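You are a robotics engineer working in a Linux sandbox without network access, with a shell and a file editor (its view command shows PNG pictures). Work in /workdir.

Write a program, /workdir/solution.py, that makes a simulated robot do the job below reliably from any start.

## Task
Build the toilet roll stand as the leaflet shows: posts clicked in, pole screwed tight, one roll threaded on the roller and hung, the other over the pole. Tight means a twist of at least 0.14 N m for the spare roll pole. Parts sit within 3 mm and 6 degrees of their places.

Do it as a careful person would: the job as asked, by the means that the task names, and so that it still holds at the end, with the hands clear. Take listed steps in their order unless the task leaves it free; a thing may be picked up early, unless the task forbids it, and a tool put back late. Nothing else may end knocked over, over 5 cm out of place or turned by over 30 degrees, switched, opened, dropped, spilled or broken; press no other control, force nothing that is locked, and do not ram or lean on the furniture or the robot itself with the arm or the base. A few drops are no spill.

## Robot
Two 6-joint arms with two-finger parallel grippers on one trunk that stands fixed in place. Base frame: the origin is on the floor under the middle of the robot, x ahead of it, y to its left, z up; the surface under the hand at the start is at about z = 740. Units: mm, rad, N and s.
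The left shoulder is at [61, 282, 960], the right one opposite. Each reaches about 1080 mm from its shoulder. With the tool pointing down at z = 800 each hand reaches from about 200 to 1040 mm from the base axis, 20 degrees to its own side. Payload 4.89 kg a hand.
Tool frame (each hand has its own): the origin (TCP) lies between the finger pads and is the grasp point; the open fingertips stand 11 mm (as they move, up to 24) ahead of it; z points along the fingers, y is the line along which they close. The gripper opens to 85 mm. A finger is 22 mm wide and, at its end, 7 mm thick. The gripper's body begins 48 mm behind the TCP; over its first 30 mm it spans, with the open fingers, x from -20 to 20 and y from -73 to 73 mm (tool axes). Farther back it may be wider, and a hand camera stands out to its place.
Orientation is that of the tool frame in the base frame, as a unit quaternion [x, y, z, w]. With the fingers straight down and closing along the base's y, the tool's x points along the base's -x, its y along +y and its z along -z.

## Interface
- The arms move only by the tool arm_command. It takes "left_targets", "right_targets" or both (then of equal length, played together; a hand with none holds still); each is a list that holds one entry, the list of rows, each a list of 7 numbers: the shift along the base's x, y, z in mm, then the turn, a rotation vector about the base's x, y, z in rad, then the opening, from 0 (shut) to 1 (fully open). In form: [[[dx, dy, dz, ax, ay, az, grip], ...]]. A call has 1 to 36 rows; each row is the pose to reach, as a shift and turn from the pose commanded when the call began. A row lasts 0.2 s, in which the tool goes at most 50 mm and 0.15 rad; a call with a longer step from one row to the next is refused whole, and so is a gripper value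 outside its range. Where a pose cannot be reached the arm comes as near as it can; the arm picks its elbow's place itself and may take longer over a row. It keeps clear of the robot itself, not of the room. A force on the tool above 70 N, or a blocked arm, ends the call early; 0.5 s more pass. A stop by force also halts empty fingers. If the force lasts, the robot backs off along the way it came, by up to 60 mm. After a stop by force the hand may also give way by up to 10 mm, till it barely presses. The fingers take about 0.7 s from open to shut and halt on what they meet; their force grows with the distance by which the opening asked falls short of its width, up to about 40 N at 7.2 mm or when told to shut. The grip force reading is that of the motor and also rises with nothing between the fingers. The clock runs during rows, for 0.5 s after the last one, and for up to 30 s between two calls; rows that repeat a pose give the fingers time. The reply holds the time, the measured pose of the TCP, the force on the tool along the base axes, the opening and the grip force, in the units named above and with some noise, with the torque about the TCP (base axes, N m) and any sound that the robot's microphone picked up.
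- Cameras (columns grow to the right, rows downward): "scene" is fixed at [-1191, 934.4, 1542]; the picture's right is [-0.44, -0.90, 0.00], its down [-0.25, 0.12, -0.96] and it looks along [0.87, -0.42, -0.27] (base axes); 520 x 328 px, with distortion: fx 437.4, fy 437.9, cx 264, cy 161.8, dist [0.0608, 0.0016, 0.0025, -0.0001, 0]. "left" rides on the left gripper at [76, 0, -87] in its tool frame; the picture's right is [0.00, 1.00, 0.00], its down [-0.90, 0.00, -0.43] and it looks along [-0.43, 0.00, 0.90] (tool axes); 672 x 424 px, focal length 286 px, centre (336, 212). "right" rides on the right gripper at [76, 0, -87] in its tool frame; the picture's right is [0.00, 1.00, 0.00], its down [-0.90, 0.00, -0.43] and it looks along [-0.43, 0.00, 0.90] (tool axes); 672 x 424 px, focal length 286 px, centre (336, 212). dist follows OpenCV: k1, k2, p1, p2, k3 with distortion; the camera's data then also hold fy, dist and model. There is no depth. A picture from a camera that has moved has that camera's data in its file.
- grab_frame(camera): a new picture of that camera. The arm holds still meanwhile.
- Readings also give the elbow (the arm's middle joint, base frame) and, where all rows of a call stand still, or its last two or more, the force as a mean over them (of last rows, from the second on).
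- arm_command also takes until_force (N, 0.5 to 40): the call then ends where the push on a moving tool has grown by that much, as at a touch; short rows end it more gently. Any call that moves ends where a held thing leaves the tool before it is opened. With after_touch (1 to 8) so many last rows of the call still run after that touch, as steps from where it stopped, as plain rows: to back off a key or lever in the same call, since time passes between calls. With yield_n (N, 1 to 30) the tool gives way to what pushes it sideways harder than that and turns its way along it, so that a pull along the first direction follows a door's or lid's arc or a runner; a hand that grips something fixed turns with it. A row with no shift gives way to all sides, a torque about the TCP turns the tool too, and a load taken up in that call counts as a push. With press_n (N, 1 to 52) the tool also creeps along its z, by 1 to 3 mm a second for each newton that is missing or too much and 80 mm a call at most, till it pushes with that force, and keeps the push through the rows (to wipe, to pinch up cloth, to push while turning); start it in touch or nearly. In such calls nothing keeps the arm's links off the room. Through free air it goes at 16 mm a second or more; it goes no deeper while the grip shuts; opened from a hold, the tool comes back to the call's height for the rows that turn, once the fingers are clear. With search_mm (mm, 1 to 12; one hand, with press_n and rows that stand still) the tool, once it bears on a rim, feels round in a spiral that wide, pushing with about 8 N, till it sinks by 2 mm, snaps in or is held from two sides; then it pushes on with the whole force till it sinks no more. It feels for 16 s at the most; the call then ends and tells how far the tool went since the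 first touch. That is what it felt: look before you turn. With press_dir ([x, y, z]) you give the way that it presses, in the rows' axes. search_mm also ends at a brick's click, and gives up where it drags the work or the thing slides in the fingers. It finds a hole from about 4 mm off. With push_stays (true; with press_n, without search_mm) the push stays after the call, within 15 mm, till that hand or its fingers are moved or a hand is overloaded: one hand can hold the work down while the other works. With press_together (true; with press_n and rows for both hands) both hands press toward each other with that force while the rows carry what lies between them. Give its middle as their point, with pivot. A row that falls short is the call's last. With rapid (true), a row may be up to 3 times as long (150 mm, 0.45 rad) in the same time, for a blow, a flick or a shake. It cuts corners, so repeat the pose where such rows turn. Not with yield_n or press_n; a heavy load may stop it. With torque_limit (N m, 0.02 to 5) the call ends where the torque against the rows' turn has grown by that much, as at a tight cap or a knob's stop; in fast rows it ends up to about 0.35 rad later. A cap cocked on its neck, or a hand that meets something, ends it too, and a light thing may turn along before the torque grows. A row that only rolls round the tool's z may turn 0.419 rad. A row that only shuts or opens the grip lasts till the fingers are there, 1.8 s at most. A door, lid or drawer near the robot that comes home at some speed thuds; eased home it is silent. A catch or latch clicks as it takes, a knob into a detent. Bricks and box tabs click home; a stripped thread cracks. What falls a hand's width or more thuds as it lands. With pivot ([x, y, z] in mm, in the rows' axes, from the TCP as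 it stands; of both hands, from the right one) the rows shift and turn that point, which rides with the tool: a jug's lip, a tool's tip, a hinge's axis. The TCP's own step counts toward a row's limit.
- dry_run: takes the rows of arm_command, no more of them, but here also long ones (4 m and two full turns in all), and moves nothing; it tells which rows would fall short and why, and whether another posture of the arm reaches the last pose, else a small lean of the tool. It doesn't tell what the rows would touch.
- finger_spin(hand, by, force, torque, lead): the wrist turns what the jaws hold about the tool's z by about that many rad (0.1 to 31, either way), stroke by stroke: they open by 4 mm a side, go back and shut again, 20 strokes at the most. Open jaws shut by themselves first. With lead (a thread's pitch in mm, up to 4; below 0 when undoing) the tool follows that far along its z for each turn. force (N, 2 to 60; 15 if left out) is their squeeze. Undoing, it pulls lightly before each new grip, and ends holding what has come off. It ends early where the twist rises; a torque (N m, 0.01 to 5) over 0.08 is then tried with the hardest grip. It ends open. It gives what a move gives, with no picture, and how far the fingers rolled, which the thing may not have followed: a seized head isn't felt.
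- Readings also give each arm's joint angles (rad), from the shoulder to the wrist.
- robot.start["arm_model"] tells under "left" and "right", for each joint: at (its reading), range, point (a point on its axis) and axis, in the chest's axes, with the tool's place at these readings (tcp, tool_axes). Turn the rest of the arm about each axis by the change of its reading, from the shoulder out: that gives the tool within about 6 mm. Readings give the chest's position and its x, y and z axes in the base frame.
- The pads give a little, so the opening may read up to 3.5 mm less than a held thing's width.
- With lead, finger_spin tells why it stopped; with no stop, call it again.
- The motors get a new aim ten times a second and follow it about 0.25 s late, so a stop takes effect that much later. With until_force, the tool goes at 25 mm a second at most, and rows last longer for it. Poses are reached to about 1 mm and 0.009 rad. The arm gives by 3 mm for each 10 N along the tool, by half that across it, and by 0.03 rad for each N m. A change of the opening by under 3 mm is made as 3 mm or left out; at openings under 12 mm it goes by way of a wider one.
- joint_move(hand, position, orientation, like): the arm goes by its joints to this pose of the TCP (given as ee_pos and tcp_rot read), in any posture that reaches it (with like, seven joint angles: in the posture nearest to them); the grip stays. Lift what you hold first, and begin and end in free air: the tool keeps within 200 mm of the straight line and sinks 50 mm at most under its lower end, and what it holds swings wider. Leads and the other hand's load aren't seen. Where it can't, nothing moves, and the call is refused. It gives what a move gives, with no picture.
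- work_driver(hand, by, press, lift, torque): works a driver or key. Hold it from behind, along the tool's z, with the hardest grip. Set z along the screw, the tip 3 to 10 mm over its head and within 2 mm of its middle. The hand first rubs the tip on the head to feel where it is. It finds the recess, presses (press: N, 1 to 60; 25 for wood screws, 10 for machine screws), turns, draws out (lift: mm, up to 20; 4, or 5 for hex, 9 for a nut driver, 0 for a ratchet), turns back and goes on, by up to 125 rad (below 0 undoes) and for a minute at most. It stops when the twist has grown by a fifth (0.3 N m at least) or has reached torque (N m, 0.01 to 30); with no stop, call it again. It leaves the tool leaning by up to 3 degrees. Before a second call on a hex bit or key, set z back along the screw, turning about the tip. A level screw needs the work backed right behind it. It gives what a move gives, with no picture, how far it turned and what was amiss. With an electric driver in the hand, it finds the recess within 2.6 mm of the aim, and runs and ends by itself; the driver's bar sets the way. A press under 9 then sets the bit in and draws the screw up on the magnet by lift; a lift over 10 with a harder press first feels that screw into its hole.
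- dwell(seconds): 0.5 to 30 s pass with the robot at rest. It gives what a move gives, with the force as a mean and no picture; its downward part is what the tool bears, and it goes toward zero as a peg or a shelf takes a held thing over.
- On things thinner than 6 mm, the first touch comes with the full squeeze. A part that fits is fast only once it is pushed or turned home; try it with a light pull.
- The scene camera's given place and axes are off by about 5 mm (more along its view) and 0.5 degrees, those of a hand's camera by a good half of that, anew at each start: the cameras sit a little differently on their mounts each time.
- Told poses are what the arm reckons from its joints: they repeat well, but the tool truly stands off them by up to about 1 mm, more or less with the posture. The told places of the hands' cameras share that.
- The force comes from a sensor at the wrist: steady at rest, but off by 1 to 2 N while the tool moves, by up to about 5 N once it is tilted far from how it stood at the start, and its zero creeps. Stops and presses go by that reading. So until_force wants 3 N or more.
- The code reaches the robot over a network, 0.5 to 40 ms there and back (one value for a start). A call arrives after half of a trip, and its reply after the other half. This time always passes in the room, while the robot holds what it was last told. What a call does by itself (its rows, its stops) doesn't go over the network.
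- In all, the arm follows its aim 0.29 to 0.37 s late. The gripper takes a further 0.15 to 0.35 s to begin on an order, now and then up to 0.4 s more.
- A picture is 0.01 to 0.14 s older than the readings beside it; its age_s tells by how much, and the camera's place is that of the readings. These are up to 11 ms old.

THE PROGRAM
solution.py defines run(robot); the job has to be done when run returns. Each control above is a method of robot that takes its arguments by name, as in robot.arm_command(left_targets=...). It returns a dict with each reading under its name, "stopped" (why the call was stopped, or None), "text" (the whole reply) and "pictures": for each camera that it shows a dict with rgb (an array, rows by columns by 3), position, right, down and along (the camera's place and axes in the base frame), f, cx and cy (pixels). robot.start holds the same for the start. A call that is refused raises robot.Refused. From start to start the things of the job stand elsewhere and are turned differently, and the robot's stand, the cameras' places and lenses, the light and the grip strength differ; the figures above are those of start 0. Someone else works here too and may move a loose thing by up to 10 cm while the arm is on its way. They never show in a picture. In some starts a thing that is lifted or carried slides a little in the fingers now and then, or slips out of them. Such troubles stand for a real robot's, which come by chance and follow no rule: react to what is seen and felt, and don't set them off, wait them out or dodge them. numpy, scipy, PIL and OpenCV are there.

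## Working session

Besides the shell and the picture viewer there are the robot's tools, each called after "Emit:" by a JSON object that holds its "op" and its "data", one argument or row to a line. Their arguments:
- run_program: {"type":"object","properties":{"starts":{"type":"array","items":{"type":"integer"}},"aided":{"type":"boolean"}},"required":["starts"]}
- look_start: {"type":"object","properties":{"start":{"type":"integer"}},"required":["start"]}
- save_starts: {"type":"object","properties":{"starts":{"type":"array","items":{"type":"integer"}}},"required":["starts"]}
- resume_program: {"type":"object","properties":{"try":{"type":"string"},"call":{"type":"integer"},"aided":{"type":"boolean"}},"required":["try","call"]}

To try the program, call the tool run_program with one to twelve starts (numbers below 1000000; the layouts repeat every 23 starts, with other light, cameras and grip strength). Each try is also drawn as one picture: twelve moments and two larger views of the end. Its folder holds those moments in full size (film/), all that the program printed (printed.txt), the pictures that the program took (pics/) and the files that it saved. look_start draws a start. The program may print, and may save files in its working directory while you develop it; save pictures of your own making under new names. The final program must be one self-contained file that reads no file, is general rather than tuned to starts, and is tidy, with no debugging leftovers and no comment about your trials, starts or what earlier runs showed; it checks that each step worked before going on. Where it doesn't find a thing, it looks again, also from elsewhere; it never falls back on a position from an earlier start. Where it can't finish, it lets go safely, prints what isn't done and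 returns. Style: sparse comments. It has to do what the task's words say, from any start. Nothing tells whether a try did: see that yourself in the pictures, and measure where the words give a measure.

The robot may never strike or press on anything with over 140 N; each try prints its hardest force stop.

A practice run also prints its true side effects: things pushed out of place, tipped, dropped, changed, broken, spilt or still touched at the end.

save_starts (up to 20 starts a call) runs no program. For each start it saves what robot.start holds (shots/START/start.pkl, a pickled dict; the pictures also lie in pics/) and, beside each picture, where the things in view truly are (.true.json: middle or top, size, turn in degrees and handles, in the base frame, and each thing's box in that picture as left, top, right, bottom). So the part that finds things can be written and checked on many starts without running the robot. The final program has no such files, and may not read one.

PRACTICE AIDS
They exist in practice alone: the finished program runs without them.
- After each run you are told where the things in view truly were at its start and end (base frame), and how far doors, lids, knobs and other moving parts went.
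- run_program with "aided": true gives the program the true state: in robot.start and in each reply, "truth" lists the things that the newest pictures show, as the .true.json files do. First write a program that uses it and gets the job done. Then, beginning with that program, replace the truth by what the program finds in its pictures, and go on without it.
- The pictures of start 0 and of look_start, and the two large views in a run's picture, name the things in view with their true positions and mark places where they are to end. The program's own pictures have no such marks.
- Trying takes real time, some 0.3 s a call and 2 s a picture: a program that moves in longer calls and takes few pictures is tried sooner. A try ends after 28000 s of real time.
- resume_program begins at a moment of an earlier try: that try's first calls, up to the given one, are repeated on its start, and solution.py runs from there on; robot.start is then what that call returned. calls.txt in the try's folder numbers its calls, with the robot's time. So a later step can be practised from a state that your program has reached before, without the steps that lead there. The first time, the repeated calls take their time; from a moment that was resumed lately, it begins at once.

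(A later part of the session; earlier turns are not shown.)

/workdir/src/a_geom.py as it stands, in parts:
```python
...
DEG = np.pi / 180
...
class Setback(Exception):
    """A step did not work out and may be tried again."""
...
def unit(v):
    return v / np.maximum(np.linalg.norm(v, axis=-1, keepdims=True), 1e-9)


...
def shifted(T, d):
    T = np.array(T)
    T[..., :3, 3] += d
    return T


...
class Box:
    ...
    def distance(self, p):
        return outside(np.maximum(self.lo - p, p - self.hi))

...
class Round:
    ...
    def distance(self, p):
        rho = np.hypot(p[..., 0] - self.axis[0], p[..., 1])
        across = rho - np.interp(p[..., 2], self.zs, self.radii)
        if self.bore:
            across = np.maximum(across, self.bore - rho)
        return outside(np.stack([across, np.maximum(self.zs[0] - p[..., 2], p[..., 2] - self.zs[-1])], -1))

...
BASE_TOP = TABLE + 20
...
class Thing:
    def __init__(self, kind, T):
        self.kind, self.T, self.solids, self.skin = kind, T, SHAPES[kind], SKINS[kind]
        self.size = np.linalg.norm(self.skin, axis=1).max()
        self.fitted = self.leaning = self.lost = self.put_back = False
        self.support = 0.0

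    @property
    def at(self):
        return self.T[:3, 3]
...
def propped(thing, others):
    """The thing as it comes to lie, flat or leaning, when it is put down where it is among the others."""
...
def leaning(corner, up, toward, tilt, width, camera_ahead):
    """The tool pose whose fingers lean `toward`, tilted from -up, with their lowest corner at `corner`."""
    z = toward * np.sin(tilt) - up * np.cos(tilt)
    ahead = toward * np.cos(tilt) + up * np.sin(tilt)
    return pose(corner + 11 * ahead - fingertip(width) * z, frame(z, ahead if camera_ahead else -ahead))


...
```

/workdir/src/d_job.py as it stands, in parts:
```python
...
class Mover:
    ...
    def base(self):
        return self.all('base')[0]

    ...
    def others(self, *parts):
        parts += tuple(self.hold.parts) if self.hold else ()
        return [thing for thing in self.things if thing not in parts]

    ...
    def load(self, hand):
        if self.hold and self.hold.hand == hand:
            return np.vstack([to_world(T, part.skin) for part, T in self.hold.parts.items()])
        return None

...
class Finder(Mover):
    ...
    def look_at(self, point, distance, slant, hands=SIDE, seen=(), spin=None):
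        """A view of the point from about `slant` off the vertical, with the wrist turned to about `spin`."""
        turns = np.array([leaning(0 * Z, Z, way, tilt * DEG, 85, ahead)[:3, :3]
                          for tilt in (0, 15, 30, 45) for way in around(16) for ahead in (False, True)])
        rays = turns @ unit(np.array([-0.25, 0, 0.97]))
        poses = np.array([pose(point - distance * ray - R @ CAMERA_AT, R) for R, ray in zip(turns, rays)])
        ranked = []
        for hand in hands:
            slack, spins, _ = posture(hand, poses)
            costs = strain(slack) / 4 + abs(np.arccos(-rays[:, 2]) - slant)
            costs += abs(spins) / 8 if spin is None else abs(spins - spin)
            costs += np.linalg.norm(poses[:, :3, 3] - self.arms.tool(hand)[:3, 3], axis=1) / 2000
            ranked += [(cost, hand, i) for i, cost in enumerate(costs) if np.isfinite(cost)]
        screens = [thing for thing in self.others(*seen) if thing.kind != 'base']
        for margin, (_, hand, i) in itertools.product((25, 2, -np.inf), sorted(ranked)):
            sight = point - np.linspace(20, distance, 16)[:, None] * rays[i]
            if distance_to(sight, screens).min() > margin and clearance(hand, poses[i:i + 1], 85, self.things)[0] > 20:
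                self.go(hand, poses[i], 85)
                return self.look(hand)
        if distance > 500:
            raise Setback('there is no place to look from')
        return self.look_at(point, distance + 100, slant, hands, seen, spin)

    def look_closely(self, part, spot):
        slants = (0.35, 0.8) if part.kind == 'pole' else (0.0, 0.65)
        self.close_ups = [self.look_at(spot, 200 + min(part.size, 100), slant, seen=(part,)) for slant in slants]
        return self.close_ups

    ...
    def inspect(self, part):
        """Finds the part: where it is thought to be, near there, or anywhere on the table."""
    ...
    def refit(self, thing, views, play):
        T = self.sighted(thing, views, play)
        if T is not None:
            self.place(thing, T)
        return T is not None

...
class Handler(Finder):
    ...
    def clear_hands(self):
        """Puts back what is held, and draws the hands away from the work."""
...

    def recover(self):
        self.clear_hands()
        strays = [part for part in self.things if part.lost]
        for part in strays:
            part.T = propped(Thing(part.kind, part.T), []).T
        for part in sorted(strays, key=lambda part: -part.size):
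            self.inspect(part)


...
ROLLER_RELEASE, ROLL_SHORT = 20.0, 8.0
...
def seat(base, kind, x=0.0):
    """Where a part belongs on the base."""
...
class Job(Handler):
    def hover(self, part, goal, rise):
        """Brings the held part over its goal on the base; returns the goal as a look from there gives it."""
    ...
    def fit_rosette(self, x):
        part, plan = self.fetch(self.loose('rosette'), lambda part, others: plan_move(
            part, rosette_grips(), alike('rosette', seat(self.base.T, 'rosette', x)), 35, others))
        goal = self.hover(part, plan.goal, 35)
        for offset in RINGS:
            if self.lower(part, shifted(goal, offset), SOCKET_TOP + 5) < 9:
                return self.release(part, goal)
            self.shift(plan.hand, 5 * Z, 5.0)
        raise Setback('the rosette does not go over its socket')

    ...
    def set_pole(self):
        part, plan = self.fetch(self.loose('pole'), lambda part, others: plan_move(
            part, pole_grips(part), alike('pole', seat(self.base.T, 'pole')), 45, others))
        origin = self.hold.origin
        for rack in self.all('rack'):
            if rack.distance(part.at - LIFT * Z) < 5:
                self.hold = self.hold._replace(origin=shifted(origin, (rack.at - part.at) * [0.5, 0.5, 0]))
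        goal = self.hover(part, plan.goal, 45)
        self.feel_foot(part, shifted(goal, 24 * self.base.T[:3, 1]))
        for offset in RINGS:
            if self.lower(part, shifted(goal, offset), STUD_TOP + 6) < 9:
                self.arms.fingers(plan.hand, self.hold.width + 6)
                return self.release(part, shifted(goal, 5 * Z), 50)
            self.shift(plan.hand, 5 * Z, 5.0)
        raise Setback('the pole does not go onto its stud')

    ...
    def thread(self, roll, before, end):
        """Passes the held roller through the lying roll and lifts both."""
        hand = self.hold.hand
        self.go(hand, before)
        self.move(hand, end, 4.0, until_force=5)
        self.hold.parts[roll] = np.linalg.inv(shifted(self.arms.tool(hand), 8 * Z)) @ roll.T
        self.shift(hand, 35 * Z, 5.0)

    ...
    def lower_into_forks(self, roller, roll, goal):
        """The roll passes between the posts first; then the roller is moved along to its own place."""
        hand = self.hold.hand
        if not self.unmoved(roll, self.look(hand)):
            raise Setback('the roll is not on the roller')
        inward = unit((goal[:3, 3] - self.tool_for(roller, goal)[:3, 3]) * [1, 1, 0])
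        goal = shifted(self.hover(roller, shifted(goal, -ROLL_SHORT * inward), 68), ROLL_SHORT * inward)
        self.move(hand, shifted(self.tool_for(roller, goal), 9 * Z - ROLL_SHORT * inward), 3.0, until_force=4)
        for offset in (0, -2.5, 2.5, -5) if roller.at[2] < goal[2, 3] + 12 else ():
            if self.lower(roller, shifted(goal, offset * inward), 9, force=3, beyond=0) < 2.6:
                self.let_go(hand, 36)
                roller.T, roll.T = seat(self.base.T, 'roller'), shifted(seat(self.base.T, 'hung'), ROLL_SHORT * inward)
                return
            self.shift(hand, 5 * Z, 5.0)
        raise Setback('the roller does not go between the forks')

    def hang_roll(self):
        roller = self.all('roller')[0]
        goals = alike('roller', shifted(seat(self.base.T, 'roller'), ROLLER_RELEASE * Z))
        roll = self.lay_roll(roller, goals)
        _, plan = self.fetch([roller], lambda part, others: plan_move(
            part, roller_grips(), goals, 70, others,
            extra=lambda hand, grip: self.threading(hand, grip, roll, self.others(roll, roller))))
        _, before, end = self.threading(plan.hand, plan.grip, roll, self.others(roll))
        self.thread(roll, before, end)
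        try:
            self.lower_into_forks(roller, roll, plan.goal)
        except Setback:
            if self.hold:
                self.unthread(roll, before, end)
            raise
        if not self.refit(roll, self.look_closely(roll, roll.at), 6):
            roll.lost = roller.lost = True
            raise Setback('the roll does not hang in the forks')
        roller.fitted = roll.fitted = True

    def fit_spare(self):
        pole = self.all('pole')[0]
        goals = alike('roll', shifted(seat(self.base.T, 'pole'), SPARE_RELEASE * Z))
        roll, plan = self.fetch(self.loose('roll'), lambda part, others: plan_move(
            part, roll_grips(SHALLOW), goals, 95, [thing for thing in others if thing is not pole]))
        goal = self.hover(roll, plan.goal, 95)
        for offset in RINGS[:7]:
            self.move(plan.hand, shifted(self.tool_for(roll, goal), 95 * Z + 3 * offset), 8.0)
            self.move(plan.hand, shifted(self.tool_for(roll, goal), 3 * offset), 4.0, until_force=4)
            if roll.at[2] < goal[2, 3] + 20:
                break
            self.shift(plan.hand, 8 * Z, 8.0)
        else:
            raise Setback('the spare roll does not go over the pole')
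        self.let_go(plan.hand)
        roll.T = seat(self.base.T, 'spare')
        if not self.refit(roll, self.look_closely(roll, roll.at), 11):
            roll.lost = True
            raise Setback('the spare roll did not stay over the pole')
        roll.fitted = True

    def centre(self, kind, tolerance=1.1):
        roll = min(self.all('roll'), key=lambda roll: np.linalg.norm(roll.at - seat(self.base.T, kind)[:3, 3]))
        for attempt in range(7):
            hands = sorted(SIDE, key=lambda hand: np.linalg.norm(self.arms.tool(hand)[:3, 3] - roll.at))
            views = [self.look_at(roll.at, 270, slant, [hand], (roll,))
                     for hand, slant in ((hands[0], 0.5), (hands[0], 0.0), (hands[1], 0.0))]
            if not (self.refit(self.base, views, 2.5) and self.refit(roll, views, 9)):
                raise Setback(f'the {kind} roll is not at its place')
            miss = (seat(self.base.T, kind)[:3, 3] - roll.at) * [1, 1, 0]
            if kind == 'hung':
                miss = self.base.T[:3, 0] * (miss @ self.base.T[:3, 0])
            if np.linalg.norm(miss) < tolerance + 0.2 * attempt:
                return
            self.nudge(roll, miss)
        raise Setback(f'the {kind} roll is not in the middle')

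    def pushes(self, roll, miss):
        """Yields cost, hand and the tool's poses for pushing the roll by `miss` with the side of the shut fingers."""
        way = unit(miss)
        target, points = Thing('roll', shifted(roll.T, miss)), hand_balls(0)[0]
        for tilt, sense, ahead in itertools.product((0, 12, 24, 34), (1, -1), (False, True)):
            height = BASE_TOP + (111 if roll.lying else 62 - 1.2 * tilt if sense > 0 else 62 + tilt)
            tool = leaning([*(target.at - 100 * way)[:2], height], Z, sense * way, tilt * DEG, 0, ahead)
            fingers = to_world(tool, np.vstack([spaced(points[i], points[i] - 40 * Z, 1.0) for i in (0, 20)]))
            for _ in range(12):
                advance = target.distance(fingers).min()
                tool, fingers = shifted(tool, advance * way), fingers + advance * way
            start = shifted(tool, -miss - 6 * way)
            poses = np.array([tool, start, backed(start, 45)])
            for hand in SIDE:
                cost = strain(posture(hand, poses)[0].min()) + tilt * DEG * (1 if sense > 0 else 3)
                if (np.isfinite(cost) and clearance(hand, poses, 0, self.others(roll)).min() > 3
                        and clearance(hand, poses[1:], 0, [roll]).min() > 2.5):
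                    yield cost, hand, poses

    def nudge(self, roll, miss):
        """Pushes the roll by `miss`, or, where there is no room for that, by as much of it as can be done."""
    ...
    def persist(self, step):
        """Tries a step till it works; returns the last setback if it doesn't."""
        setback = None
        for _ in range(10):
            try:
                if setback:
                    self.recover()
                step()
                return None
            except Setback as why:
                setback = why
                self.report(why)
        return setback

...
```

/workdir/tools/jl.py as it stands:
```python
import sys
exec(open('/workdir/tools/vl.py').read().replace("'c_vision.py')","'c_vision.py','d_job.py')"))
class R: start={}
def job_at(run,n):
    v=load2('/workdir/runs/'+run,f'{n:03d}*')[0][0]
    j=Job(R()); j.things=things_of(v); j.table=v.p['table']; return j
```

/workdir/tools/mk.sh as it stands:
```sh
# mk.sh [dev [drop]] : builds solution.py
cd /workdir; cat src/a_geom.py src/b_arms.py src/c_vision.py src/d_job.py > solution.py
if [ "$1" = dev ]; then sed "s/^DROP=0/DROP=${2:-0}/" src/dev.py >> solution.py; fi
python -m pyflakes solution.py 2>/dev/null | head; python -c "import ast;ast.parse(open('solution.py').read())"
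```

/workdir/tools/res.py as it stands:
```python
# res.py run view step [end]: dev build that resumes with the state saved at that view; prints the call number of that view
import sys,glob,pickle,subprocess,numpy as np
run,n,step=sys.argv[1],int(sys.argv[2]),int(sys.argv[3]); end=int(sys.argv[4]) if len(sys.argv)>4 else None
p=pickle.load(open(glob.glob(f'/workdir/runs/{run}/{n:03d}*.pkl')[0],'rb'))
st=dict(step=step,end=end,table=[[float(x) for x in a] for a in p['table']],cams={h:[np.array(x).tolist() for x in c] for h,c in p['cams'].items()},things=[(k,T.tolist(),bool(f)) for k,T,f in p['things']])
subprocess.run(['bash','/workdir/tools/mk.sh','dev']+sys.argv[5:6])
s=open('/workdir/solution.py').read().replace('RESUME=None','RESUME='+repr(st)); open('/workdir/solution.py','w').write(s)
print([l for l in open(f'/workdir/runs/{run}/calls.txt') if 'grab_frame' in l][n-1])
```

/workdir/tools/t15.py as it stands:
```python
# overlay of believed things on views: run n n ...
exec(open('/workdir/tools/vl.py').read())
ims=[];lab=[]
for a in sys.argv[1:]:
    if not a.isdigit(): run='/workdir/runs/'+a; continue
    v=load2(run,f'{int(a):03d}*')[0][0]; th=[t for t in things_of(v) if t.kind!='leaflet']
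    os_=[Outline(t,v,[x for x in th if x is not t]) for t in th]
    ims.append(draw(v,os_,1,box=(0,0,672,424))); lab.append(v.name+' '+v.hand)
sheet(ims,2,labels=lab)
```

```bash
cd /workdir && python - <<'E'
import glob,re
out=[];n=0;picks={}
for f in sorted(glob.glob('runs/0[12]*/log.txt')):
    L=open(f).read().split('\n'); t0=None; kind=None; k=0; pk=0
    for l in L:
        m=re.search(r'PICK (\w+)',l)
        if m: kind=m.group(1)
        if ' width ' in l: t0=float(l.split()[0]); pk+=1
        if 'left the tool' in l and t0:
            out.append((kind,round(float(l.split()[0])-t0,1))); t0=None; k+=1
    picks[f[5:16]]=(k,pk)
for kind in ('rosette','post','pole','roller','roll'): print(kind,sorted(t for k,t in out if k==kind))
print({k:v for k,v in picks.items() if v[0]})
E
sed -n '/== hang_roll/,/== centre/p' runs/025_start81/log.txt | grep -v "refit.*x3" | cut -c1-150
```

```text
rosette [1.7, 1.7, 1.7, 2.1, 2.5, 2.6, 6.8]
post [1.3, 1.4, 1.6, 1.7, 2.3, 2.5, 2.6, 2.6, 2.7, 3.3, 8.0, 52.3]
pole [2.8, 6.9, 13.3, 45.4]
roller [1.3, 1.7, 2.0, 2.7, 2.8, 14.1, 14.1, 42.4]
roll [1.9, 7.0, 173.8]
{'015_start23': (1, 6), '015_start31': (1, 8), '015_start35': (2, 9), '015_start40': (2, 11), '015_start45': (1, 10), '016_start50': (3, 14), '017_start55': (5, 17), '018_start58': (1, 9), '018_start59': (1, 12), '018_start61': (1, 12), '021_start61': (5, 13), '021_start63': (1, 9), '021_start65': (1, 6), '021_start67': (2, 14), '023_start70': (1, 2), '025_start78': (6, 19)}
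 610.7 == hang_roll
 616.8 inspect #53 roll [ 759.5 -330.8  791. ] ax 1.00 lean False moved 0.5 err [-0.5 -0.8  0. ] yaw -114.0 tilt 0
 616.8 PICK roll [ 759.5 -330.8  791. ] right tilt 36/54 tw 0 -> [ 794.6 -515.4  794.5]
 624.9    refit #54 roll x1 0.67 by [0.3 0.4 0. ] err [-0.2 -0.4  0. ] yaw -114.0 tilt 0
 632.5    width 36.5 for 37.5
 636.9 DROP roll at [ 792.  -510.   882.7]
 639.4 SETBACK the roll slipped out of the fingers
 651.1 inspect #56 roll [ 818.7 -515.2  791. ] ax 1.00 lean False moved 27.1 err [-1.3 -1.2  0. ] yaw -53.0 tilt 0
 659.0 inspect #58 roll [ 819.1 -515.2  791. ] ax 1.00 lean False moved 0.3 err [-0.9 -1.2  0. ] yaw -53.0 tilt 0
 659.0 PICK roll [ 819.1 -515.2  791. ] right tilt 36/54 tw 0 -> [ 794.6 -515.4  794.5]
 667.0    refit #59 roll x1 0.70 by [ 0.5 -0.2  0. ] err [-0.5 -1.4  0. ] yaw -53.0 tilt 0
 674.7    width 36.5 for 37.5
 685.1    lowered roll 0.6
 697.1 inspect #61 roll [ 793.8 -523.5  794.5] ax 0.00 lean False moved 8.2 err [-0.2 -1.5  0.5] yaw -94.0 tilt 90
 704.1 inspect #63 roller [ 613.4 -330.   751.5] ax 0.00 lean False moved 1.4 err [-1.6 -2.   0.5] yaw 123.0 tilt 0
 704.1 PICK roller [ 613.4 -330.   751.5] right tilt 12/12 tw 0 -> [ 725.9 -123.9  870. ]
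 709.8    refit #64 roller x1 0.40 by [ 1.9 -1.1  0. ] err [ 0.3 -3.1  0.5] yaw 123.0 tilt 0
 717.7    width 23.2 for 23.0
 730.7    refit #65 roll x1 0.66 by [ 1.  -0.1  0. ] err [ 0.3 -1.2  0.9] yaw -95.0 tilt 90
 732.0 DROP roller at [ 779.3 -481.1  846.6]
 734.9 SETBACK the roller slipped out of the fingers
 752.2 inspect #69 roller [ 879.8 -489.4  768. ] ax 0.32 lean True moved 102.4 err [-9.2 -0.4 -0. ] yaw 169.0 tilt 21 BIGERR
 759.4 inspect #71 roll [ 783.  -473.4  794.5] ax 0.00 lean False moved 9.2 err [-0.  -1.4  0.5] yaw -99.0 tilt 90
 766.9 inspect #73 roll [ 782.5 -473.4  794.5] ax 0.00 lean False moved 0.4 err [-0.5 -1.4  0.5] yaw -99.0 tilt 90
 775.4 inspect #75 roller [ 884.1 -489.1  769.4] ax 0.27 lean True moved 4.5 err [-4.9 -0.1  1.4] yaw 169.0 tilt 21 BIGERR
 775.4 PICK roller [ 884.1 -489.1  769.4] right tilt 0/16 tw 15 -> [ 786.1 -313.9  751.5]
 782.4    refit #76 roller x1 0.41 by [-0.4 -0.4  0. ] err [-5.3 -0.5  1.4] yaw 169.0 tilt 21 BIGERR
 789.7    width 22.4 for 23.0
 800.2    lowered roller 1.3
 810.4 inspect #78 roller [ 791.1 -312.9  751.5] ax 0.00 lean False moved 5.2 err [-1.9 -0.9  0.5] yaw 180.0 tilt 11
 810.4 PICK roller [ 791.1 -312.9  751.5] right tilt 12/12 tw 0 -> [ 725.9 -123.9  870. ]
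 815.6    refit #79 roller x1 0.34 by [2.8 0.2 0. ] err [ 0.9 -0.7  0.5] yaw 180.0 tilt 11
 822.8    width 22.7 for 23.0
 837.0    refit #80 roll x1 0.15 by [-3.7 -0.5  0. ] err [-44.6   6.3   0.6] yaw -96.0 tilt 89 BIGERR NOTSEEN
 848.6 SETBACK the roll is not on the roller
 858.9    lowered roller 0.3
 927.1 inspect #94 roll [ 821.5 -484.4  794.5] ax 0.00 lean False moved 39.9 err [-0.5 -1.4  0.5] yaw -99.0 tilt 90
 935.4 inspect #96 roll [ 821.4 -484.4  794.5] ax 0.00 lean False moved 0.1 err [-0.6 -1.4  0.5] yaw -99.0 tilt 90
 942.6 inspect #98 roller [ 791.4 -312.3  751.5] ax 0.00 lean False moved 0.5 err [-0.6 -0.3  0.5] yaw -180.0 tilt 11
 942.6 PICK roller [ 791.4 -312.3  751.5] right tilt 0/0 tw 0 -> [ 786.1 -313.9  751.5]
 948.0    refit #99 roller x1 0.39 by [ 1.4 -1.   0. ] err [ 0.8 -1.4  0.5] yaw -180.0 tilt 11
 955.8    width 22.4 for 23.0
 961.7    lowered roller -0.1
 973.0 inspect #101 roller [ 786.  -312.6  751.5] ax 0.00 lean False moved 1.3 err [-1.   0.4  0.5] yaw -180.0 tilt 11
 973.0 PICK roller [ 786.  -312.6  751.5] right tilt 12/12 tw 0 -> [ 725.9 -123.9  870. ]
 978.1    refit #102 roller x1 0.40 by [2.3 0.1 0. ] err [1.3 0.5 0.5] yaw -180.0 tilt 11
 985.4    width 22.7 for 23.0
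1000.7    refit #103 roll x1 0.69 by [ 1.5 -0.3  0. ] err [ 1.2 -1.9  0.4] yaw -99.0 tilt 90
1006.9    refit #104 base x1 0.55 by [-0.3 -0.1  0. ] err [-0.2 -1.9  1. ] yaw -9.0 tilt 0
1014.8    lowered roller 0.8
1025.3    refit #106 roll x2 0.56 by [1.2 2.3 0. ] err [-0.2 -1.   0. ] yaw -99.0 tilt 90
1025.3 == centre
```

```bash
cd /workdir && python - <<'E'
import glob,re
for f in sorted(glob.glob('runs/0[12]*/log.txt')):
    L=open(f).read().split('\n'); t0=None
    for i,l in enumerate(L):
        if 'PICK' in l: i0=i
        if ' width ' in l: t0=float(l.split()[0])
        if 'left the tool' in l and t0:
            if float(l.split()[0])-t0>5:
                print(f[5:16],round(float(l.split()[0])-t0,1),L[i0][7:80]); 
                for x in L[max(i-1,i0):i+1]+[y for y in L[i:i+6] if 'inspect' in y][:2]: print('      ',x[:105])
            t0=None
E
```

```text
015_start23 8.0 PICK post [793.  432.  751.3] left tilt 51/45 tw 0 -> [825.    8.1 813. ]
        277.9    width 16.1 for 16.0
        285.9 STOP stopped in row 22 (left hand): the held thing left the tool; the commanded pose is now the me
015_start35 173.8 PICK roll [ 760. -330.  791.] right tilt 36/54 tw 0 -> [ 794.3 -515.7  79
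        515.5 PICK roll [ 760. -330.  791.] right tilt 36/54 tw 0 -> [ 794.3 -515.7  794. ]
        530.4 STOP stopped in row 4 (right hand): the held thing left the tool; the commanded pose is now the me
015_start45 42.4 PICK roller [ 656. -280.  759.] right tilt 40/40 tw 15 -> [ 756.1 -523.9 
        551.8 PICK roller [ 656. -280.  759.] right tilt 40/40 tw 15 -> [ 756.1 -523.9  751.5]
        566.5 STOP stopped in row 4 (right hand): the held thing left the tool; the commanded pose is now the me
016_start50 45.4 PICK pole [881.7 260.  759.5] left tilt 32/32 tw 0 -> [ 789.7 -100.   760
        537.6    lowered pole 16.0
        540.9 STOP stopped in row 7 (left hand): the held thing left the tool; the commanded pose is now the mea
        602.0 inspect #68 pole [ 792.1 -150.2  781.1] ax -0.27 lean True moved 65.3 err [-0.9 -1.2  4.1] yaw -17
        609.7 inspect #70 pole [ 792.5 -150.   779.2] ax -0.24 lean True moved 1.9 err [-0.5 -1.   2.2] yaw -176
016_start50 13.3 PICK pole [789.9 -75.3 797.5] right tilt 0/15 tw 0 -> [ 821.3 -548.9  751
        626.7    width 23.5 for 22.0
        640.0 STOP stopped in row 17 (right hand): the held thing left the tool; the commanded pose is now the m
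        661.1 inspect #75 pole [ 623.1 -425.1  752.4] ax 0.02 lean False moved 64.6 err [ 0.1 -0.1 -0.6] yaw -13
        669.9 inspect #77 pole [ 623.  -425.2  752.4] ax 0.02 lean False moved 0.1 err [-0.  -0.2 -0.6] yaw -13.
017_start55 14.1 PICK roller [ 724.8 -717.   751.5] right tilt 12/12 tw 0 -> [ 779.4 -116.
       1038.3 SETBACK the roll is not where the roller can pass through it
       1043.6 STOP stopped in row 11 (right hand): the held thing left the tool; the commanded pose is now the m
       1056.9 inspect #99 roller [ 718.8 -691.8  751.5] ax 0.00 lean False moved 26.2 err [-1.2  1.2 -0.5] yaw 9
       1066.7 inspect #101 roll [ 879.4 -593.2  794.5] ax 0.00 lean False moved 0.0 err [0.4 0.8 0.5] yaw 29.0 t
017_start55 14.1 PICK roller [ 719.2 -692.1  751.5] right tilt 12/12 tw 0 -> [ 779.4 -116.
       1106.8 SETBACK the roll is not where the roller can pass through it
       1112.3 STOP stopped in row 10 (right hand): the held thing left the tool; the commanded pose is now the m
       1125.5 inspect #109 roller [ 721.5 -671.5  751.5] ax 0.00 lean False moved 20.3 err [-0.5  1.5 -0.5] yaw 
       1135.2 inspect #111 roll [ 879.2 -593.2  794.5] ax 0.00 lean False moved 0.2 err [0.2 0.8 0.5] yaw 29.0 t
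021_start61 52.3 PICK post [655.8 119.  751.3] left tilt 0/0 tw 0 -> [732.  162.  751.3]
        378.4    refit #49 post x3 0.57 by [-0.1 -0.   0. ] err [ 0.7 -0.   0.3] yaw -11.0 tilt 96
        385.6 STOP stopped in row 5 (left hand): the held thing left the tool; the commanded pose is now the mea
        395.5 inspect #51 post [663.8 150.7 751.3] ax -0.10 lean False moved 32.9 err [ 0.8 -0.3 -0.7] yaw 166.0
        402.7 inspect #53 post [663.6 150.5 751.3] ax -0.10 lean False moved 0.3 err [ 0.6 -0.5 -0.7] yaw 166.0 
025_start78 6.8 PICK rosette [752.7 -97.9 759.7] right tilt 0/0 tw 0 -> [ 782.4 -185.1  7
        187.4    refit #23 base x1 0.59 by [0.1 0.2 0. ] err [-0.3  0.   1. ] yaw -87.0 tilt 0
        189.8 STOP stopped in row 2 (right hand): the held thing left the tool; the commanded pose is now the me
        200.6 inspect #25 rosette [ 781.9 -184.   767.7] ax 1.00 lean False moved 19.7 err [-1.1  1.  -0.3] yaw 
        210.4 inspect #27 rosette [ 782.  -184.1  767.7] ax 1.00 lean False moved 0.2 err [-1.   0.9 -0.3] yaw -
025_start78 6.9 PICK pole [879.6  59.9 759.5] right tilt 32/32 tw 0 -> [ 787.2 -287.1  76
        551.1    width 24.1 for 24.0
        558.0 STOP stopped in row 4 (right hand): the held thing left the tool; the commanded pose is now the me
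        578.1 inspect #62 pole [ 678.7 -395.   752.4] ax 0.02 lean False moved 165.9 err [-1.3 -0.  -0.6] yaw 14
        587.2 inspect #64 pole [ 678.8 -394.7  752.4] ax 0.02 lean False moved 0.3 err [-1.2  0.3 -0.6] yaw 14.0
025_start78 7.0 PICK roll [ 812.  -634.5  791. ] right tilt 36/54 tw 0 -> [ 824.6 -710.4 
        938.1    width 36.4 for 37.5
        945.1 STOP stopped in row 5 (right hand): the held thing left the tool; the commanded pose is now the me
       1016.1 inspect #102 roll [ 818.6 -752.   794.5] ax 0.00 lean False moved 42.0 err [ 0.6  1.  -0.5] yaw 58
       1029.1 inspect #104 roll [ 818.6 -752.1  794.5] ax 0.00 lean False moved 0.1 err [ 0.6  0.9 -0.5] yaw 58.
```

```bash
cd /workdir && export OMP_NUM_THREADS=1 && python - <<'E'
p='src/a_geom.py'; s=open(p).read()
s=s.replace("""        self.support = 0.0

    @property
    def at""","""        self.support, self.home = 0.0, None

    @property
    def at""")
open(p,'w').write(s)
p='src/d_job.py'; s=open(p).read()
s=s.replace("""    def recover(self):
        self.clear_hands()
        strays = [part for part in self.things if part.lost]
        for part in strays:
            part.T = propped(Thing(part.kind, part.T), []).T
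        for part in sorted(strays, key=lambda part: -part.size):
            self.inspect(part)
""","""    def landed(self, parts):
        \"\"\"Whether parts that slipped over their places have dropped into them.\"\"\"
        if not parts or any(part.home is None or np.linalg.norm((part.at - part.home[:3, 3])[:2]) > 25 for part in parts):
            return False
        for part in parts:
            part.T = part.home
        if not self.refit(parts[0], self.look_closely(parts[0], parts[0].middle), 11 if parts[0].kind == 'roll' else 3):
            return False
        for part in parts:
            part.fitted, part.lost, part.leaning = True, False, False
        return True

    def recover(self):
        \"\"\"Frees the hands and finds what has gone astray; True if that has done the step.\"\"\"
        self.clear_hands()
        strays = sorted((part for part in self.things if part.lost), key=lambda part: -part.size)
        if self.landed(strays):
            return True
        for part in strays:
            part.T, part.home = propped(Thing(part.kind, part.T), []).T, None
        for part in strays:
            self.inspect(part)
        return False
""")
s=s.replace("""                if setback:
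                    self.recover()
                step()
                return None""","""                if not (setback and self.recover()):
                    step()
                return None""")
s=s.replace("""        goal = self.hover(part, plan.goal, 35)
        self.arms.heard = ''
""","""        part.home, self.arms.heard = plan.goal, ''
        goal = self.hover(part, plan.goal, 35)
""")
s=s.replace("""        origin = self.hold.origin
        for rack""","""        part.home, origin = shifted(plan.goal, 5 * Z), self.hold.origin
        for rack""")
s=s.replace("""        self.thread(roll, before, end)
        try:""","""        self.thread(roll, before, end)
        roller.home, roll.home = seat(self.base.T, 'roller'), seat(self.base.T, 'hung')
        try:""")
s=s.replace("""                roller.T, roll.T = seat(self.base.T, 'roller'), shifted(seat(self.base.T, 'hung'), ROLL_SHORT * inward)
""","""                roller.T, roll.T = roller.home, shifted(roll.home, ROLL_SHORT * inward)
""")
s=s.replace("""        goal = self.hover(roll, plan.goal, 95)
""","""        roll.home = seat(self.base.T, 'spare')
        goal = self.hover(roll, plan.goal, 95)
""")
s=s.replace("""        roll.T = seat(self.base.T, 'spare')
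        if not""","""        roll.T = roll.home
        if not""")
s=s.replace("""            if kind == 'hung':
                miss = self.base.T[:3, 0] * (miss @ self.base.T[:3, 0])
            if np.linalg.norm(miss) < tolerance + 0.2 * attempt:
                return
            self.nudge(roll, miss)
        raise Setback(f'the {kind} roll is not in the middle')
""","""            slack = tolerance + 0.2 * attempt
            if kind == 'hung':
                miss = self.hung_push(roll, miss, slack)
            if np.linalg.norm(miss) < slack:
                return
            self.nudge(roll, miss)
        raise Setback(f'the {kind} roll is not in the middle')

    def hung_push(self, roll, miss, slack):
        \"\"\"A long push takes the roller along to a fork, so it goes too far and the next one brings both back.\"\"\"
        along = self.base.T[:3, 0] * (miss @ self.base.T[:3, 0])
        beyond, across = 2.2 * unit(along), miss - along
        if np.linalg.norm(along) > 5 and any(self.pushes(Thing('roll', shifted(roll.T, along + beyond)), -beyond)):
            return along + beyond
        if np.linalg.norm(along) < slack < np.linalg.norm(miss) - 0.8 and any(self.pushes(roll, 2 * across)):
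            return 2 * across
        return along
""")
s=s.replace("""            height = BASE_TOP + (111 if roll.lying else 62 - 1.2 * tilt if sense > 0 else 62 + tilt)
            tool = leaning([*(target.at - 100 * way)[:2], height], Z, sense * way, tilt * DEG, 0, ahead)""",
"""            height = 62 - 1.2 * tilt if sense > 0 else 62 + tilt
            if roll.lying:
                height = 75 + 36 * abs(way @ roll.axis)
            tool = leaning([*(target.at - 100 * way)[:2], BASE_TOP + height], Z, sense * way, tilt * DEG, 0, ahead)""")
open(p,'w').write(s)
E
grep -n "def pushes" -A22 src/d_job.py | head -5; grep -n "== \|NUDGE\|refit" runs/025_start77/log.txt | sed -n '/lowered roller/,$p' | head -3; sed -n '/lowered roller/,/== fit_spare/p' runs/025_start77/log.txt | cut -c1-140
```

```text
760:    def pushes(self, roll, miss):
761-        """Yields cost, hand and the tool's poses for pushing the roll by `miss` with the side of the shut fingers."""
762-        way = unit(miss)
763-        target, points = Thing('roll', shifted(roll.T, miss)), hand_balls(0)[0]
764-        for tilt, sense, ahead in itertools.product((0, 12, 24, 34), (1, -1), (False, True)):
 681.3    lowered roller 0.4
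 691.7    refit #61 roll x2 0.58 by [2.8 1.  0. ] err [ 1.4 -0.5  0. ] yaw 0.0 tilt 90
 691.7 == centre
 707.6    refit #64 base x3 0.69 by [ 0.8 -0.5  0. ] err [ 2. -1.  1.] yaw -90.0 tilt 0
 707.6    refit #64 roll x3 0.43 by [-1.4  1.1  0. ] err [0.7 0.1 0. ] yaw 0.0 tilt 90
 707.6 NUDGE [ -0.  -10.2   0. ]
 742.5    refit #67 base x3 0.65 by [-0.8  0.3  0. ] err [ 1.3 -0.7  1. ] yaw -90.0 tilt 0
 742.5    refit #67 roll x3 0.46 by [ 0.1 -0.9  0. ] err [ 0.  -0.6  0. ] yaw 0.0 tilt 90
 742.5 == fit_spare
```

```bash
cd /workdir && python tools/res.py 025_start77 62 11 12
```

```text
340 694.6 s grab_frame
```

Emit:
{"op": "resume_program", "data": {
  "try": "025_start77",
  "call": 340,
  "aided": true
}}

```text
start 77: the program ran to its end; ended at 782 s after 48 calls; force stops 0; side effects: none; picture: runs/026_start77/film.png
truly, at the start (base frame, mm): stand base middle [754.0, -16.0, 759.0], turned -90.0 degrees; post rosette middle [903.0, -16.0, 748.0], turned 108.0 degrees; post rosette middle [713.0, 309.0, 748.0], turned 95.0 degrees; stand roller middle [810.0, -318.0, 751.0], turned 154.0 degrees; fresh toilet roll middle [955.0, -177.0, 791.0], turned 162.0 degrees; fresh toilet roll middle [838.0, -463.0, 791.0], turned 147.0 degrees; cradle post middle [723.0, 418.0, 751.0], turned -166.0 degrees; cradle post middle [958.0, 306.0, 751.0], turned -176.0 degrees; spare roll pole middle [880.0, 260.0, 837.0], turned -90.0 degrees
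truly, at the end (base frame, mm): stand base middle [753.0, -16.0, 759.0], turned -90.0 degrees; post rosette middle [755.0, 122.0, 768.0], turned 17.0 degrees; post rosette middle [754.0, -15.0, 768.0], turned 4.0 degrees; stand roller middle [755.0, 52.0, 850.0], turned -90.0 degrees; fresh toilet roll middle [955.0, -177.0, 791.0], turned 162.0 degrees; fresh toilet roll middle [756.0, 53.0, 841.0], turned 0.0 degrees; cradle post middle [753.0, -14.0, 813.0], turned 89.0 degrees; cradle post middle [754.0, 122.0, 813.0], turned 90.0 degrees; spare roll pole middle [753.0, -116.0, 837.0], turned -177.0 degrees
The stand is built.
 ros 1.4 ros 1.4 post 0.4/0 post 0.0/-1 pole 0.4 rlr 2.6 hung 2.9 spare ?
```

```bash
cd /workdir && cut -c1-140 runs/026_start77/log.txt; python - <<'E'
import pickle,glob
for f in sorted(glob.glob('/workdir/runs/026_start77/*.pkl'))[::3]:
    print([(t['name'][-6:],t['centre']) for t in pickle.load(open(f,'rb'))['truth'] if 'rol' in t['name'] and t['centre'][2]>838])
E
python tools/t15.py 026_start77 7 8 9 4
```

```text
 694.6 == centre
 707.6    refit #3 base x3 0.64 by [ 1.2 -0.4  0. ] err [ 2.4 -0.9  1. ] yaw -90.0 tilt 0
 707.6    refit #3 roll x3 0.41 by [-1.1  0.7  0. ] err [ 1.4 -0.2  0. ] yaw 0.0 tilt 90
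 707.6 NUDGE [ -0.  -11.9   0. ]
 740.0    refit #6 base x3 0.64 by [-0.9  0.6  0. ] err [ 1.5 -0.3  1. ] yaw -90.0 tilt 0
 740.0    refit #6 roll x3 0.46 by [-0.2 -0.7  0. ] err [ 0.6 -0.3  0. ] yaw 0.0 tilt 90
 740.0 NUDGE [ 0.   2.9 -0. ]
 776.8    refit #9 base x3 0.63 by [-0.4 -0.2  0. ] err [ 1.1 -0.5  1. ] yaw -90.0 tilt 0
 776.8    refit #9 roll x3 0.45 by [ 0.1 -0.2  0. ] err [-0.   0.2  0. ] yaw 0.0 tilt 90
 776.8 == <lambda>
 778.4 == <lambda>
 782.3 END ros 1.4 ros 1.4 post 0.4/0 post 0.0/-1 pole 0.4 rlr 2.6 hung 2.9 spare ?
[('roller', [754.0, 52.0, 850.0]), ('t roll', [756.0, 63.0, 841.0])]
[('roller', [755.0, 52.0, 850.0]), ('t roll', [756.0, 51.0, 841.0])]
[('roller', [755.0, 52.0, 850.0]), ('t roll', [756.0, 53.0, 841.0])]
```

View /workdir/v/a.png

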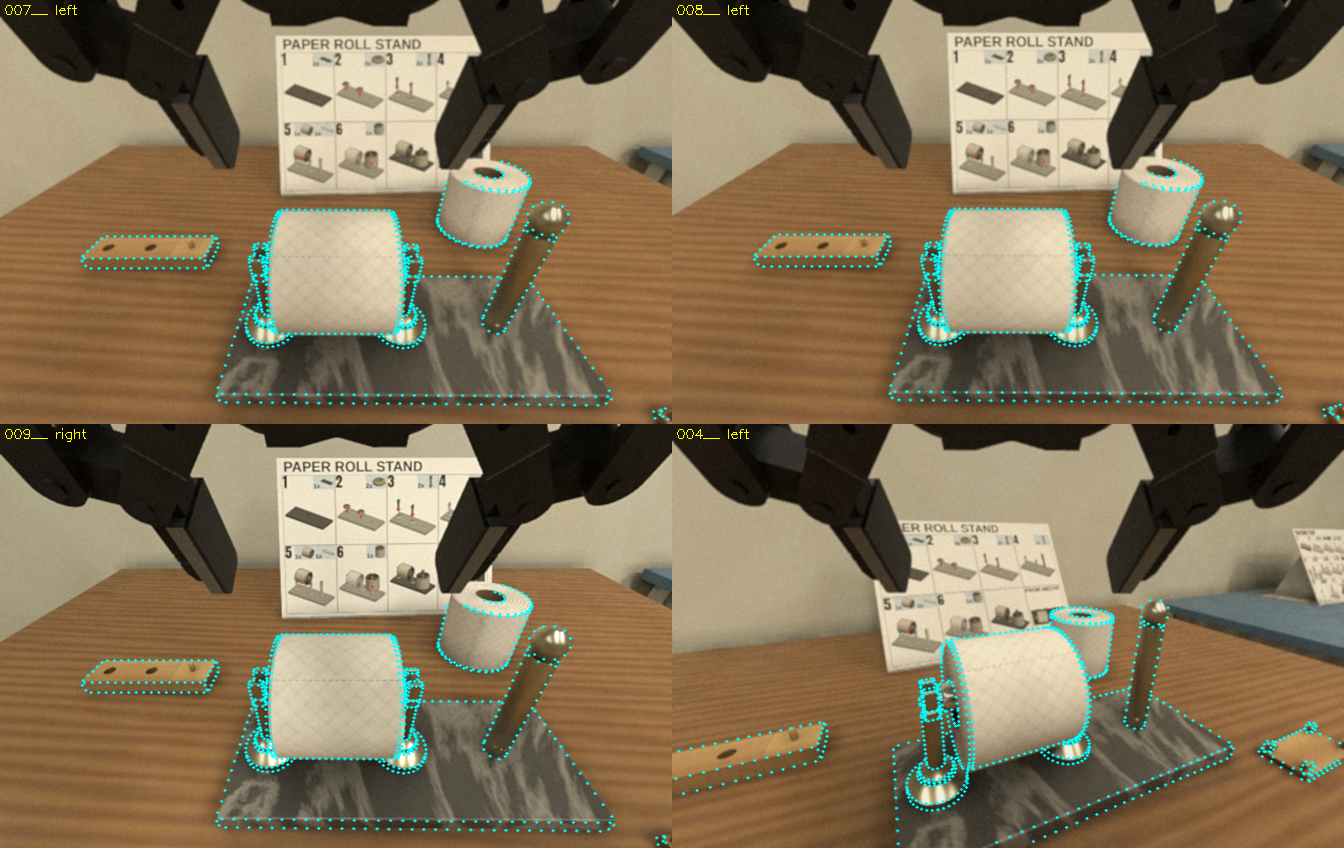

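```bash
cd /workdir && export OMP_NUM_THREADS=1 && cat > tools/t35.py <<'E'
exec(open('/workdir/tools/jl.py').read())
for run in sorted(sum([glob.glob(f'/workdir/runs/{a}_*') for a in sys.argv[1:]],[])):
    ps=[pickle.load(open(f,'rb')) for f in sorted(glob.glob(run+'/*.pkl'))[-45:]]
    idx=[i for i,p in enumerate(ps) if len(p['held'])==2]
    if not idx: continue
    h=ps[idx[-1]]; B=[T for k,T,f in h['things'] if k=='base'][0]; mid=seat(B,'roller')[:3,3]
    inward=B[:3,0]*np.sign((mid-h['tool'][:3,3])@B[:3,0]); lat=np.cross(Z,inward)
    def tr(p,name,near):
        c=[np.array(t['centre'],float) for t in p['truth'] if t['name']==name and np.linalg.norm(np.array(t['centre'])-near)<25]
        return c[0] if c else np.full(3,np.nan)
    f=lambda v:f'{v@inward:5.1f} {v@lat:5.1f} {v[2]:5.1f}'
    bel=[T[:3,3] for k,T,_ in h['things'] if k=='roller'][0]
    after=np.nanmean([tr(p,'stand roller',mid) for p in ps[idx[-1]+1:idx[-1]+6]],0)
    print(run[-11:],'hover true-believed',f(tr(h,'stand roller',bel)-bel),'| after release',f(after-mid))
E
python tools/t35.py 021 023 025 2>/dev/null
```

```text
021_start61 hover true-believed  -0.1   0.2  -0.5 | after release  -2.6  -0.1   0.0
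021_start62 hover true-believed   0.1  -0.6  -0.3 | after release  -1.4  -1.4   0.0
021_start63 hover true-believed  -1.2  -0.5  -0.4 | after release  -2.2  -0.3   0.0
021_start64 hover true-believed  -0.2   0.2  -3.7 | after release  -1.2   0.2   0.0
021_start66 hover true-believed  -0.4   0.1   0.2 | after release  -1.8   0.6   0.0
021_start67 hover true-believed  -0.5  -0.4  -2.4 | after release  -0.0   0.2   0.0
023_start68 hover true-believed   1.2  -0.2   0.9 | after release  -1.2  -0.6   0.0
023_start69 hover true-believed  -0.4   0.3  -0.8 | after release  -2.0   1.8   0.0
023_start71 hover true-believed   0.7  -0.1  -0.1 | after release  -0.8  -0.1   0.0
023_start72 hover true-believed  -0.1  -0.4   0.2 | after release  -2.4   0.8   0.0
023_start73 hover true-believed  -1.1  -0.4  -0.4 | after release  -1.6   0.0   0.0
023_start74 hover true-believed   0.2   1.1   0.7 | after release  -1.8  -0.3   0.0
023_start75 hover true-believed   0.1   0.8   0.6 | after release  -1.2   0.0   0.0
025_start76 hover true-believed  -0.8  -0.3  -0.6 | after release  -3.7   0.7   0.0
025_start77 hover true-believed  -0.2   0.5   0.1 | after release  -1.4   0.5   0.0
025_start78 hover true-believed   0.2   1.3  -0.3 | after release  -0.6   0.9   0.0
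025_start79 hover true-believed  -1.2   0.3  -0.2 | after release  -0.9   1.2   0.0
```

```bash
cd /workdir && export OMP_NUM_THREADS=1 && python - <<'E'
p='src/d_job.py'; s=open(p).read()
a=s.index("    def hung_push("); b=s.index("    def pushes(")
s=s[:a]+s[b:]
s=s.replace("""                miss = self.hung_push(roll, miss, slack)
""","""                along = self.base.T[:3, 0] * (miss @ self.base.T[:3, 0])
                swung = np.linalg.norm(along) < slack < np.linalg.norm(miss) - 0.7
                miss = 2 * (miss - along) if swung and any(self.pushes(roll, miss - along)) else along
""")
s=s.replace("for offset in (0, -2.5, 2.5, -5) if","for offset in (1.2, -1.3, 3.5, -4) if")
s=s.replace("screens = [thing for thing in self.others(*seen) if thing.kind != 'base']","screens = [thing for thing in self.others(*seen) if thing.kind != 'base' and thing.distance(point) > 0]")
open(p,'w').write(s)
E
python tools/res.py 025_start77 62 11 12
```

```text
340 694.6 s grab_frame
```

Emit:
{"op": "resume_program", "data": {
  "try": "025_start77",
  "call": 340,
  "aided": true
}}

```text
start 77: the program ran to its end; ended at 757 s after 31 calls; force stops 0; side effects: none; picture: runs/027_start77/film.png
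truly, at the start (base frame, mm): stand base middle [754.0, -16.0, 759.0], turned -90.0 degrees; post rosette middle [903.0, -16.0, 748.0], turned 108.0 degrees; post rosette middle [713.0, 309.0, 748.0], turned 95.0 degrees; stand roller middle [810.0, -318.0, 751.0], turned 154.0 degrees; fresh toilet roll middle [955.0, -177.0, 791.0], turned 162.0 degrees; fresh toilet roll middle [838.0, -463.0, 791.0], turned 147.0 degrees; cradle post middle [723.0, 418.0, 751.0], turned -166.0 degrees; cradle post middle [958.0, 306.0, 751.0], turned -176.0 degrees; spare roll pole middle [880.0, 260.0, 837.0], turned -90.0 degrees
truly, at the end (base frame, mm): stand base middle [753.0, -16.0, 759.0], turned -90.0 degrees; post rosette middle [755.0, 122.0, 768.0], turned 17.0 degrees; post rosette middle [754.0, -15.0, 768.0], turned 4.0 degrees; stand roller middle [755.0, 52.0, 850.0], turned -90.0 degrees; fresh toilet roll middle [955.0, -177.0, 791.0], turned 162.0 degrees; fresh toilet roll middle [756.0, 53.0, 841.0], turned 0.0 degrees; cradle post middle [753.0, -14.0, 813.0], turned 89.0 degrees; cradle post middle [754.0, 122.0, 813.0], turned 90.0 degrees; spare roll pole middle [753.0, -116.0, 837.0], turned -177.0 degrees
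The stand is built.
 ros 1.3 ros 1.4 post 0.3/0 post 0.0/-1 pole 0.5 rlr 2.6 hung 2.8 spare ?
```

```bash
cd /workdir && cut -c1-140 runs/027_start77/log.txt; python - <<'E'
import pickle,glob
for f in sorted(glob.glob('/workdir/runs/027_start77/*.pkl'))[::3]:
    print([(t['name'][-6:],t['centre']) for t in pickle.load(open(f,'rb'))['truth'] if 'rol' in t['name'] and t['centre'][2]>838])
E
```

```text
 694.6 == centre
 714.0    refit #3 base x3 0.58 by [-0.6 -0.1  0. ] err [ 0.7 -0.7  1. ] yaw -90.0 tilt 0
 714.0    refit #3 roll x3 0.49 by [-0.8 -0.2  0. ] err [ 0.1 -0.9  0. ] yaw 0.0 tilt 90
 714.0 NUDGE [-0.  -8.9  0. ]
 751.4    refit #6 base x3 0.66 by [-0.1  0.2  0. ] err [ 0.5 -0.5  1. ] yaw -90.0 tilt 0
 751.4    refit #6 roll x3 0.55 by [-0.3  0.3  0. ] err [-0.4  0.8  0. ] yaw 0.0 tilt 90
 751.4 == <lambda>
 753.0 == <lambda>
 756.8 END ros 1.3 ros 1.4 post 0.3/0 post 0.0/-1 pole 0.5 rlr 2.6 hung 2.8 spare ?
[('roller', [754.0, 52.0, 850.0]), ('t roll', [756.0, 63.0, 841.0])]
[('roller', [755.0, 52.0, 850.0]), ('t roll', [756.0, 53.0, 841.0])]
```

```bash
cd /workdir && python tools/res.py 025_start77 62 11 12 && sed -i 's/np.linalg.norm(miss) - 0.7/np.linalg.norm(miss) - 0.0/' solution.py
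```

```text
340 694.6 s grab_frame
```

Emit:
{"op": "resume_program", "data": {
  "try": "025_start77",
  "call": 340,
  "aided": true
}}

```text
start 77: the program ran to its end; ended at 832 s after 67 calls; force stops 0; side effects: none; picture: runs/028_start77/film.png
truly, at the start (base frame, mm): stand base middle [754.0, -16.0, 759.0], turned -90.0 degrees; post rosette middle [903.0, -16.0, 748.0], turned 108.0 degrees; post rosette middle [713.0, 309.0, 748.0], turned 95.0 degrees; stand roller middle [810.0, -318.0, 751.0], turned 154.0 degrees; fresh toilet roll middle [955.0, -177.0, 791.0], turned 162.0 degrees; fresh toilet roll middle [838.0, -463.0, 791.0], turned 147.0 degrees; cradle post middle [723.0, 418.0, 751.0], turned -166.0 degrees; cradle post middle [958.0, 306.0, 751.0], turned -176.0 degrees; spare roll pole middle [880.0, 260.0, 837.0], turned -90.0 degrees
truly, at the end (base frame, mm): stand base middle [753.0, -16.0, 759.0], turned -90.0 degrees; post rosette middle [755.0, 122.0, 768.0], turned 17.0 degrees; post rosette middle [754.0, -15.0, 768.0], turned 4.0 degrees; stand roller middle [753.0, 52.0, 850.0], turned -90.0 degrees; fresh toilet roll middle [955.0, -177.0, 791.0], turned 162.0 degrees; fresh toilet roll middle [752.0, 54.0, 841.0], turned 0.0 degrees; cradle post middle [753.0, -14.0, 813.0], turned 89.0 degrees; cradle post middle [754.0, 122.0, 813.0], turned 90.0 degrees; spare roll pole middle [753.0, -116.0, 837.0], turned -177.0 degrees
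The stand is built.
 ros 1.2 ros 1.4 post 0.2/0 post 0.0/-1 pole 0.6 rlr 2.0 hung 1.4 spare ?
```

```bash
cd /workdir && cut -c1-140 runs/028_start77/log.txt; python - <<'E'
import pickle,glob
for f in sorted(glob.glob('/workdir/runs/028_start77/*.pkl'))[1::3]:
    print([(t['name'][-6:],t['centre']) for t in pickle.load(open(f,'rb'))['truth'] if 'rol' in t['name'] and t['centre'][2]>838])
E
```

```text
 694.6 == centre
 712.4    refit #3 base x3 0.60 by [-0.6 -0.1  0. ] err [ 0.6 -0.7  1. ] yaw -90.0 tilt 0
 712.4    refit #3 roll x3 0.49 by [-0.8 -0.3  0. ] err [ 0.1 -0.9  0. ] yaw 0.0 tilt 90
 712.4 NUDGE [-0.1 -8.8  0. ]
 749.5    refit #6 base x3 0.66 by [-0.2  0.1  0. ] err [ 0.4 -0.5  1. ] yaw -90.0 tilt 0
 749.5    refit #6 roll x3 0.57 by [-0.2  0.7  0. ] err [-0.3  0.1  0. ] yaw 0.0 tilt 90
 749.5 NUDGE [-3.6  0.   0. ]
 787.1    refit #9 base x3 0.69 by [-0.1 -0.1  0. ] err [ 0.4 -0.6  1. ] yaw -90.0 tilt 0
 787.1    refit #9 roll x3 0.54 by [ 3.6 -0.4  0. ] err [-0.4 -0.3  0. ] yaw 0.0 tilt 90
 787.1 NUDGE [-3.6  0.   0. ]
 826.6    refit #12 base x3 0.67 by [-0.  0.  0.] err [ 0.3 -0.6  1. ] yaw -90.0 tilt 0
 826.6    refit #12 roll x3 0.56 by [0.4 0.2 0. ] err [ 0.3 -0.1 -0. ] yaw 0.0 tilt 90
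 826.6 == <lambda>
 828.2 == <lambda>
 832.0 END ros 1.2 ros 1.4 post 0.2/0 post 0.0/-1 pole 0.6 rlr 2.0 hung 1.4 spare ?
[('roller', [754.0, 52.0, 850.0]), ('t roll', [756.0, 63.0, 841.0])]
[('roller', [754.0, 52.0, 850.0]), ('t roll', [756.0, 54.0, 841.0])]
[('roller', [755.0, 52.0, 850.0]), ('t roll', [756.0, 54.0, 841.0])]
[('roller', [753.0, 52.0, 850.0]), ('t roll', [752.0, 54.0, 841.0])]
```

```bash
cd /workdir && bash tools/mk.sh dev 0.6
```

```text
(no output)
```

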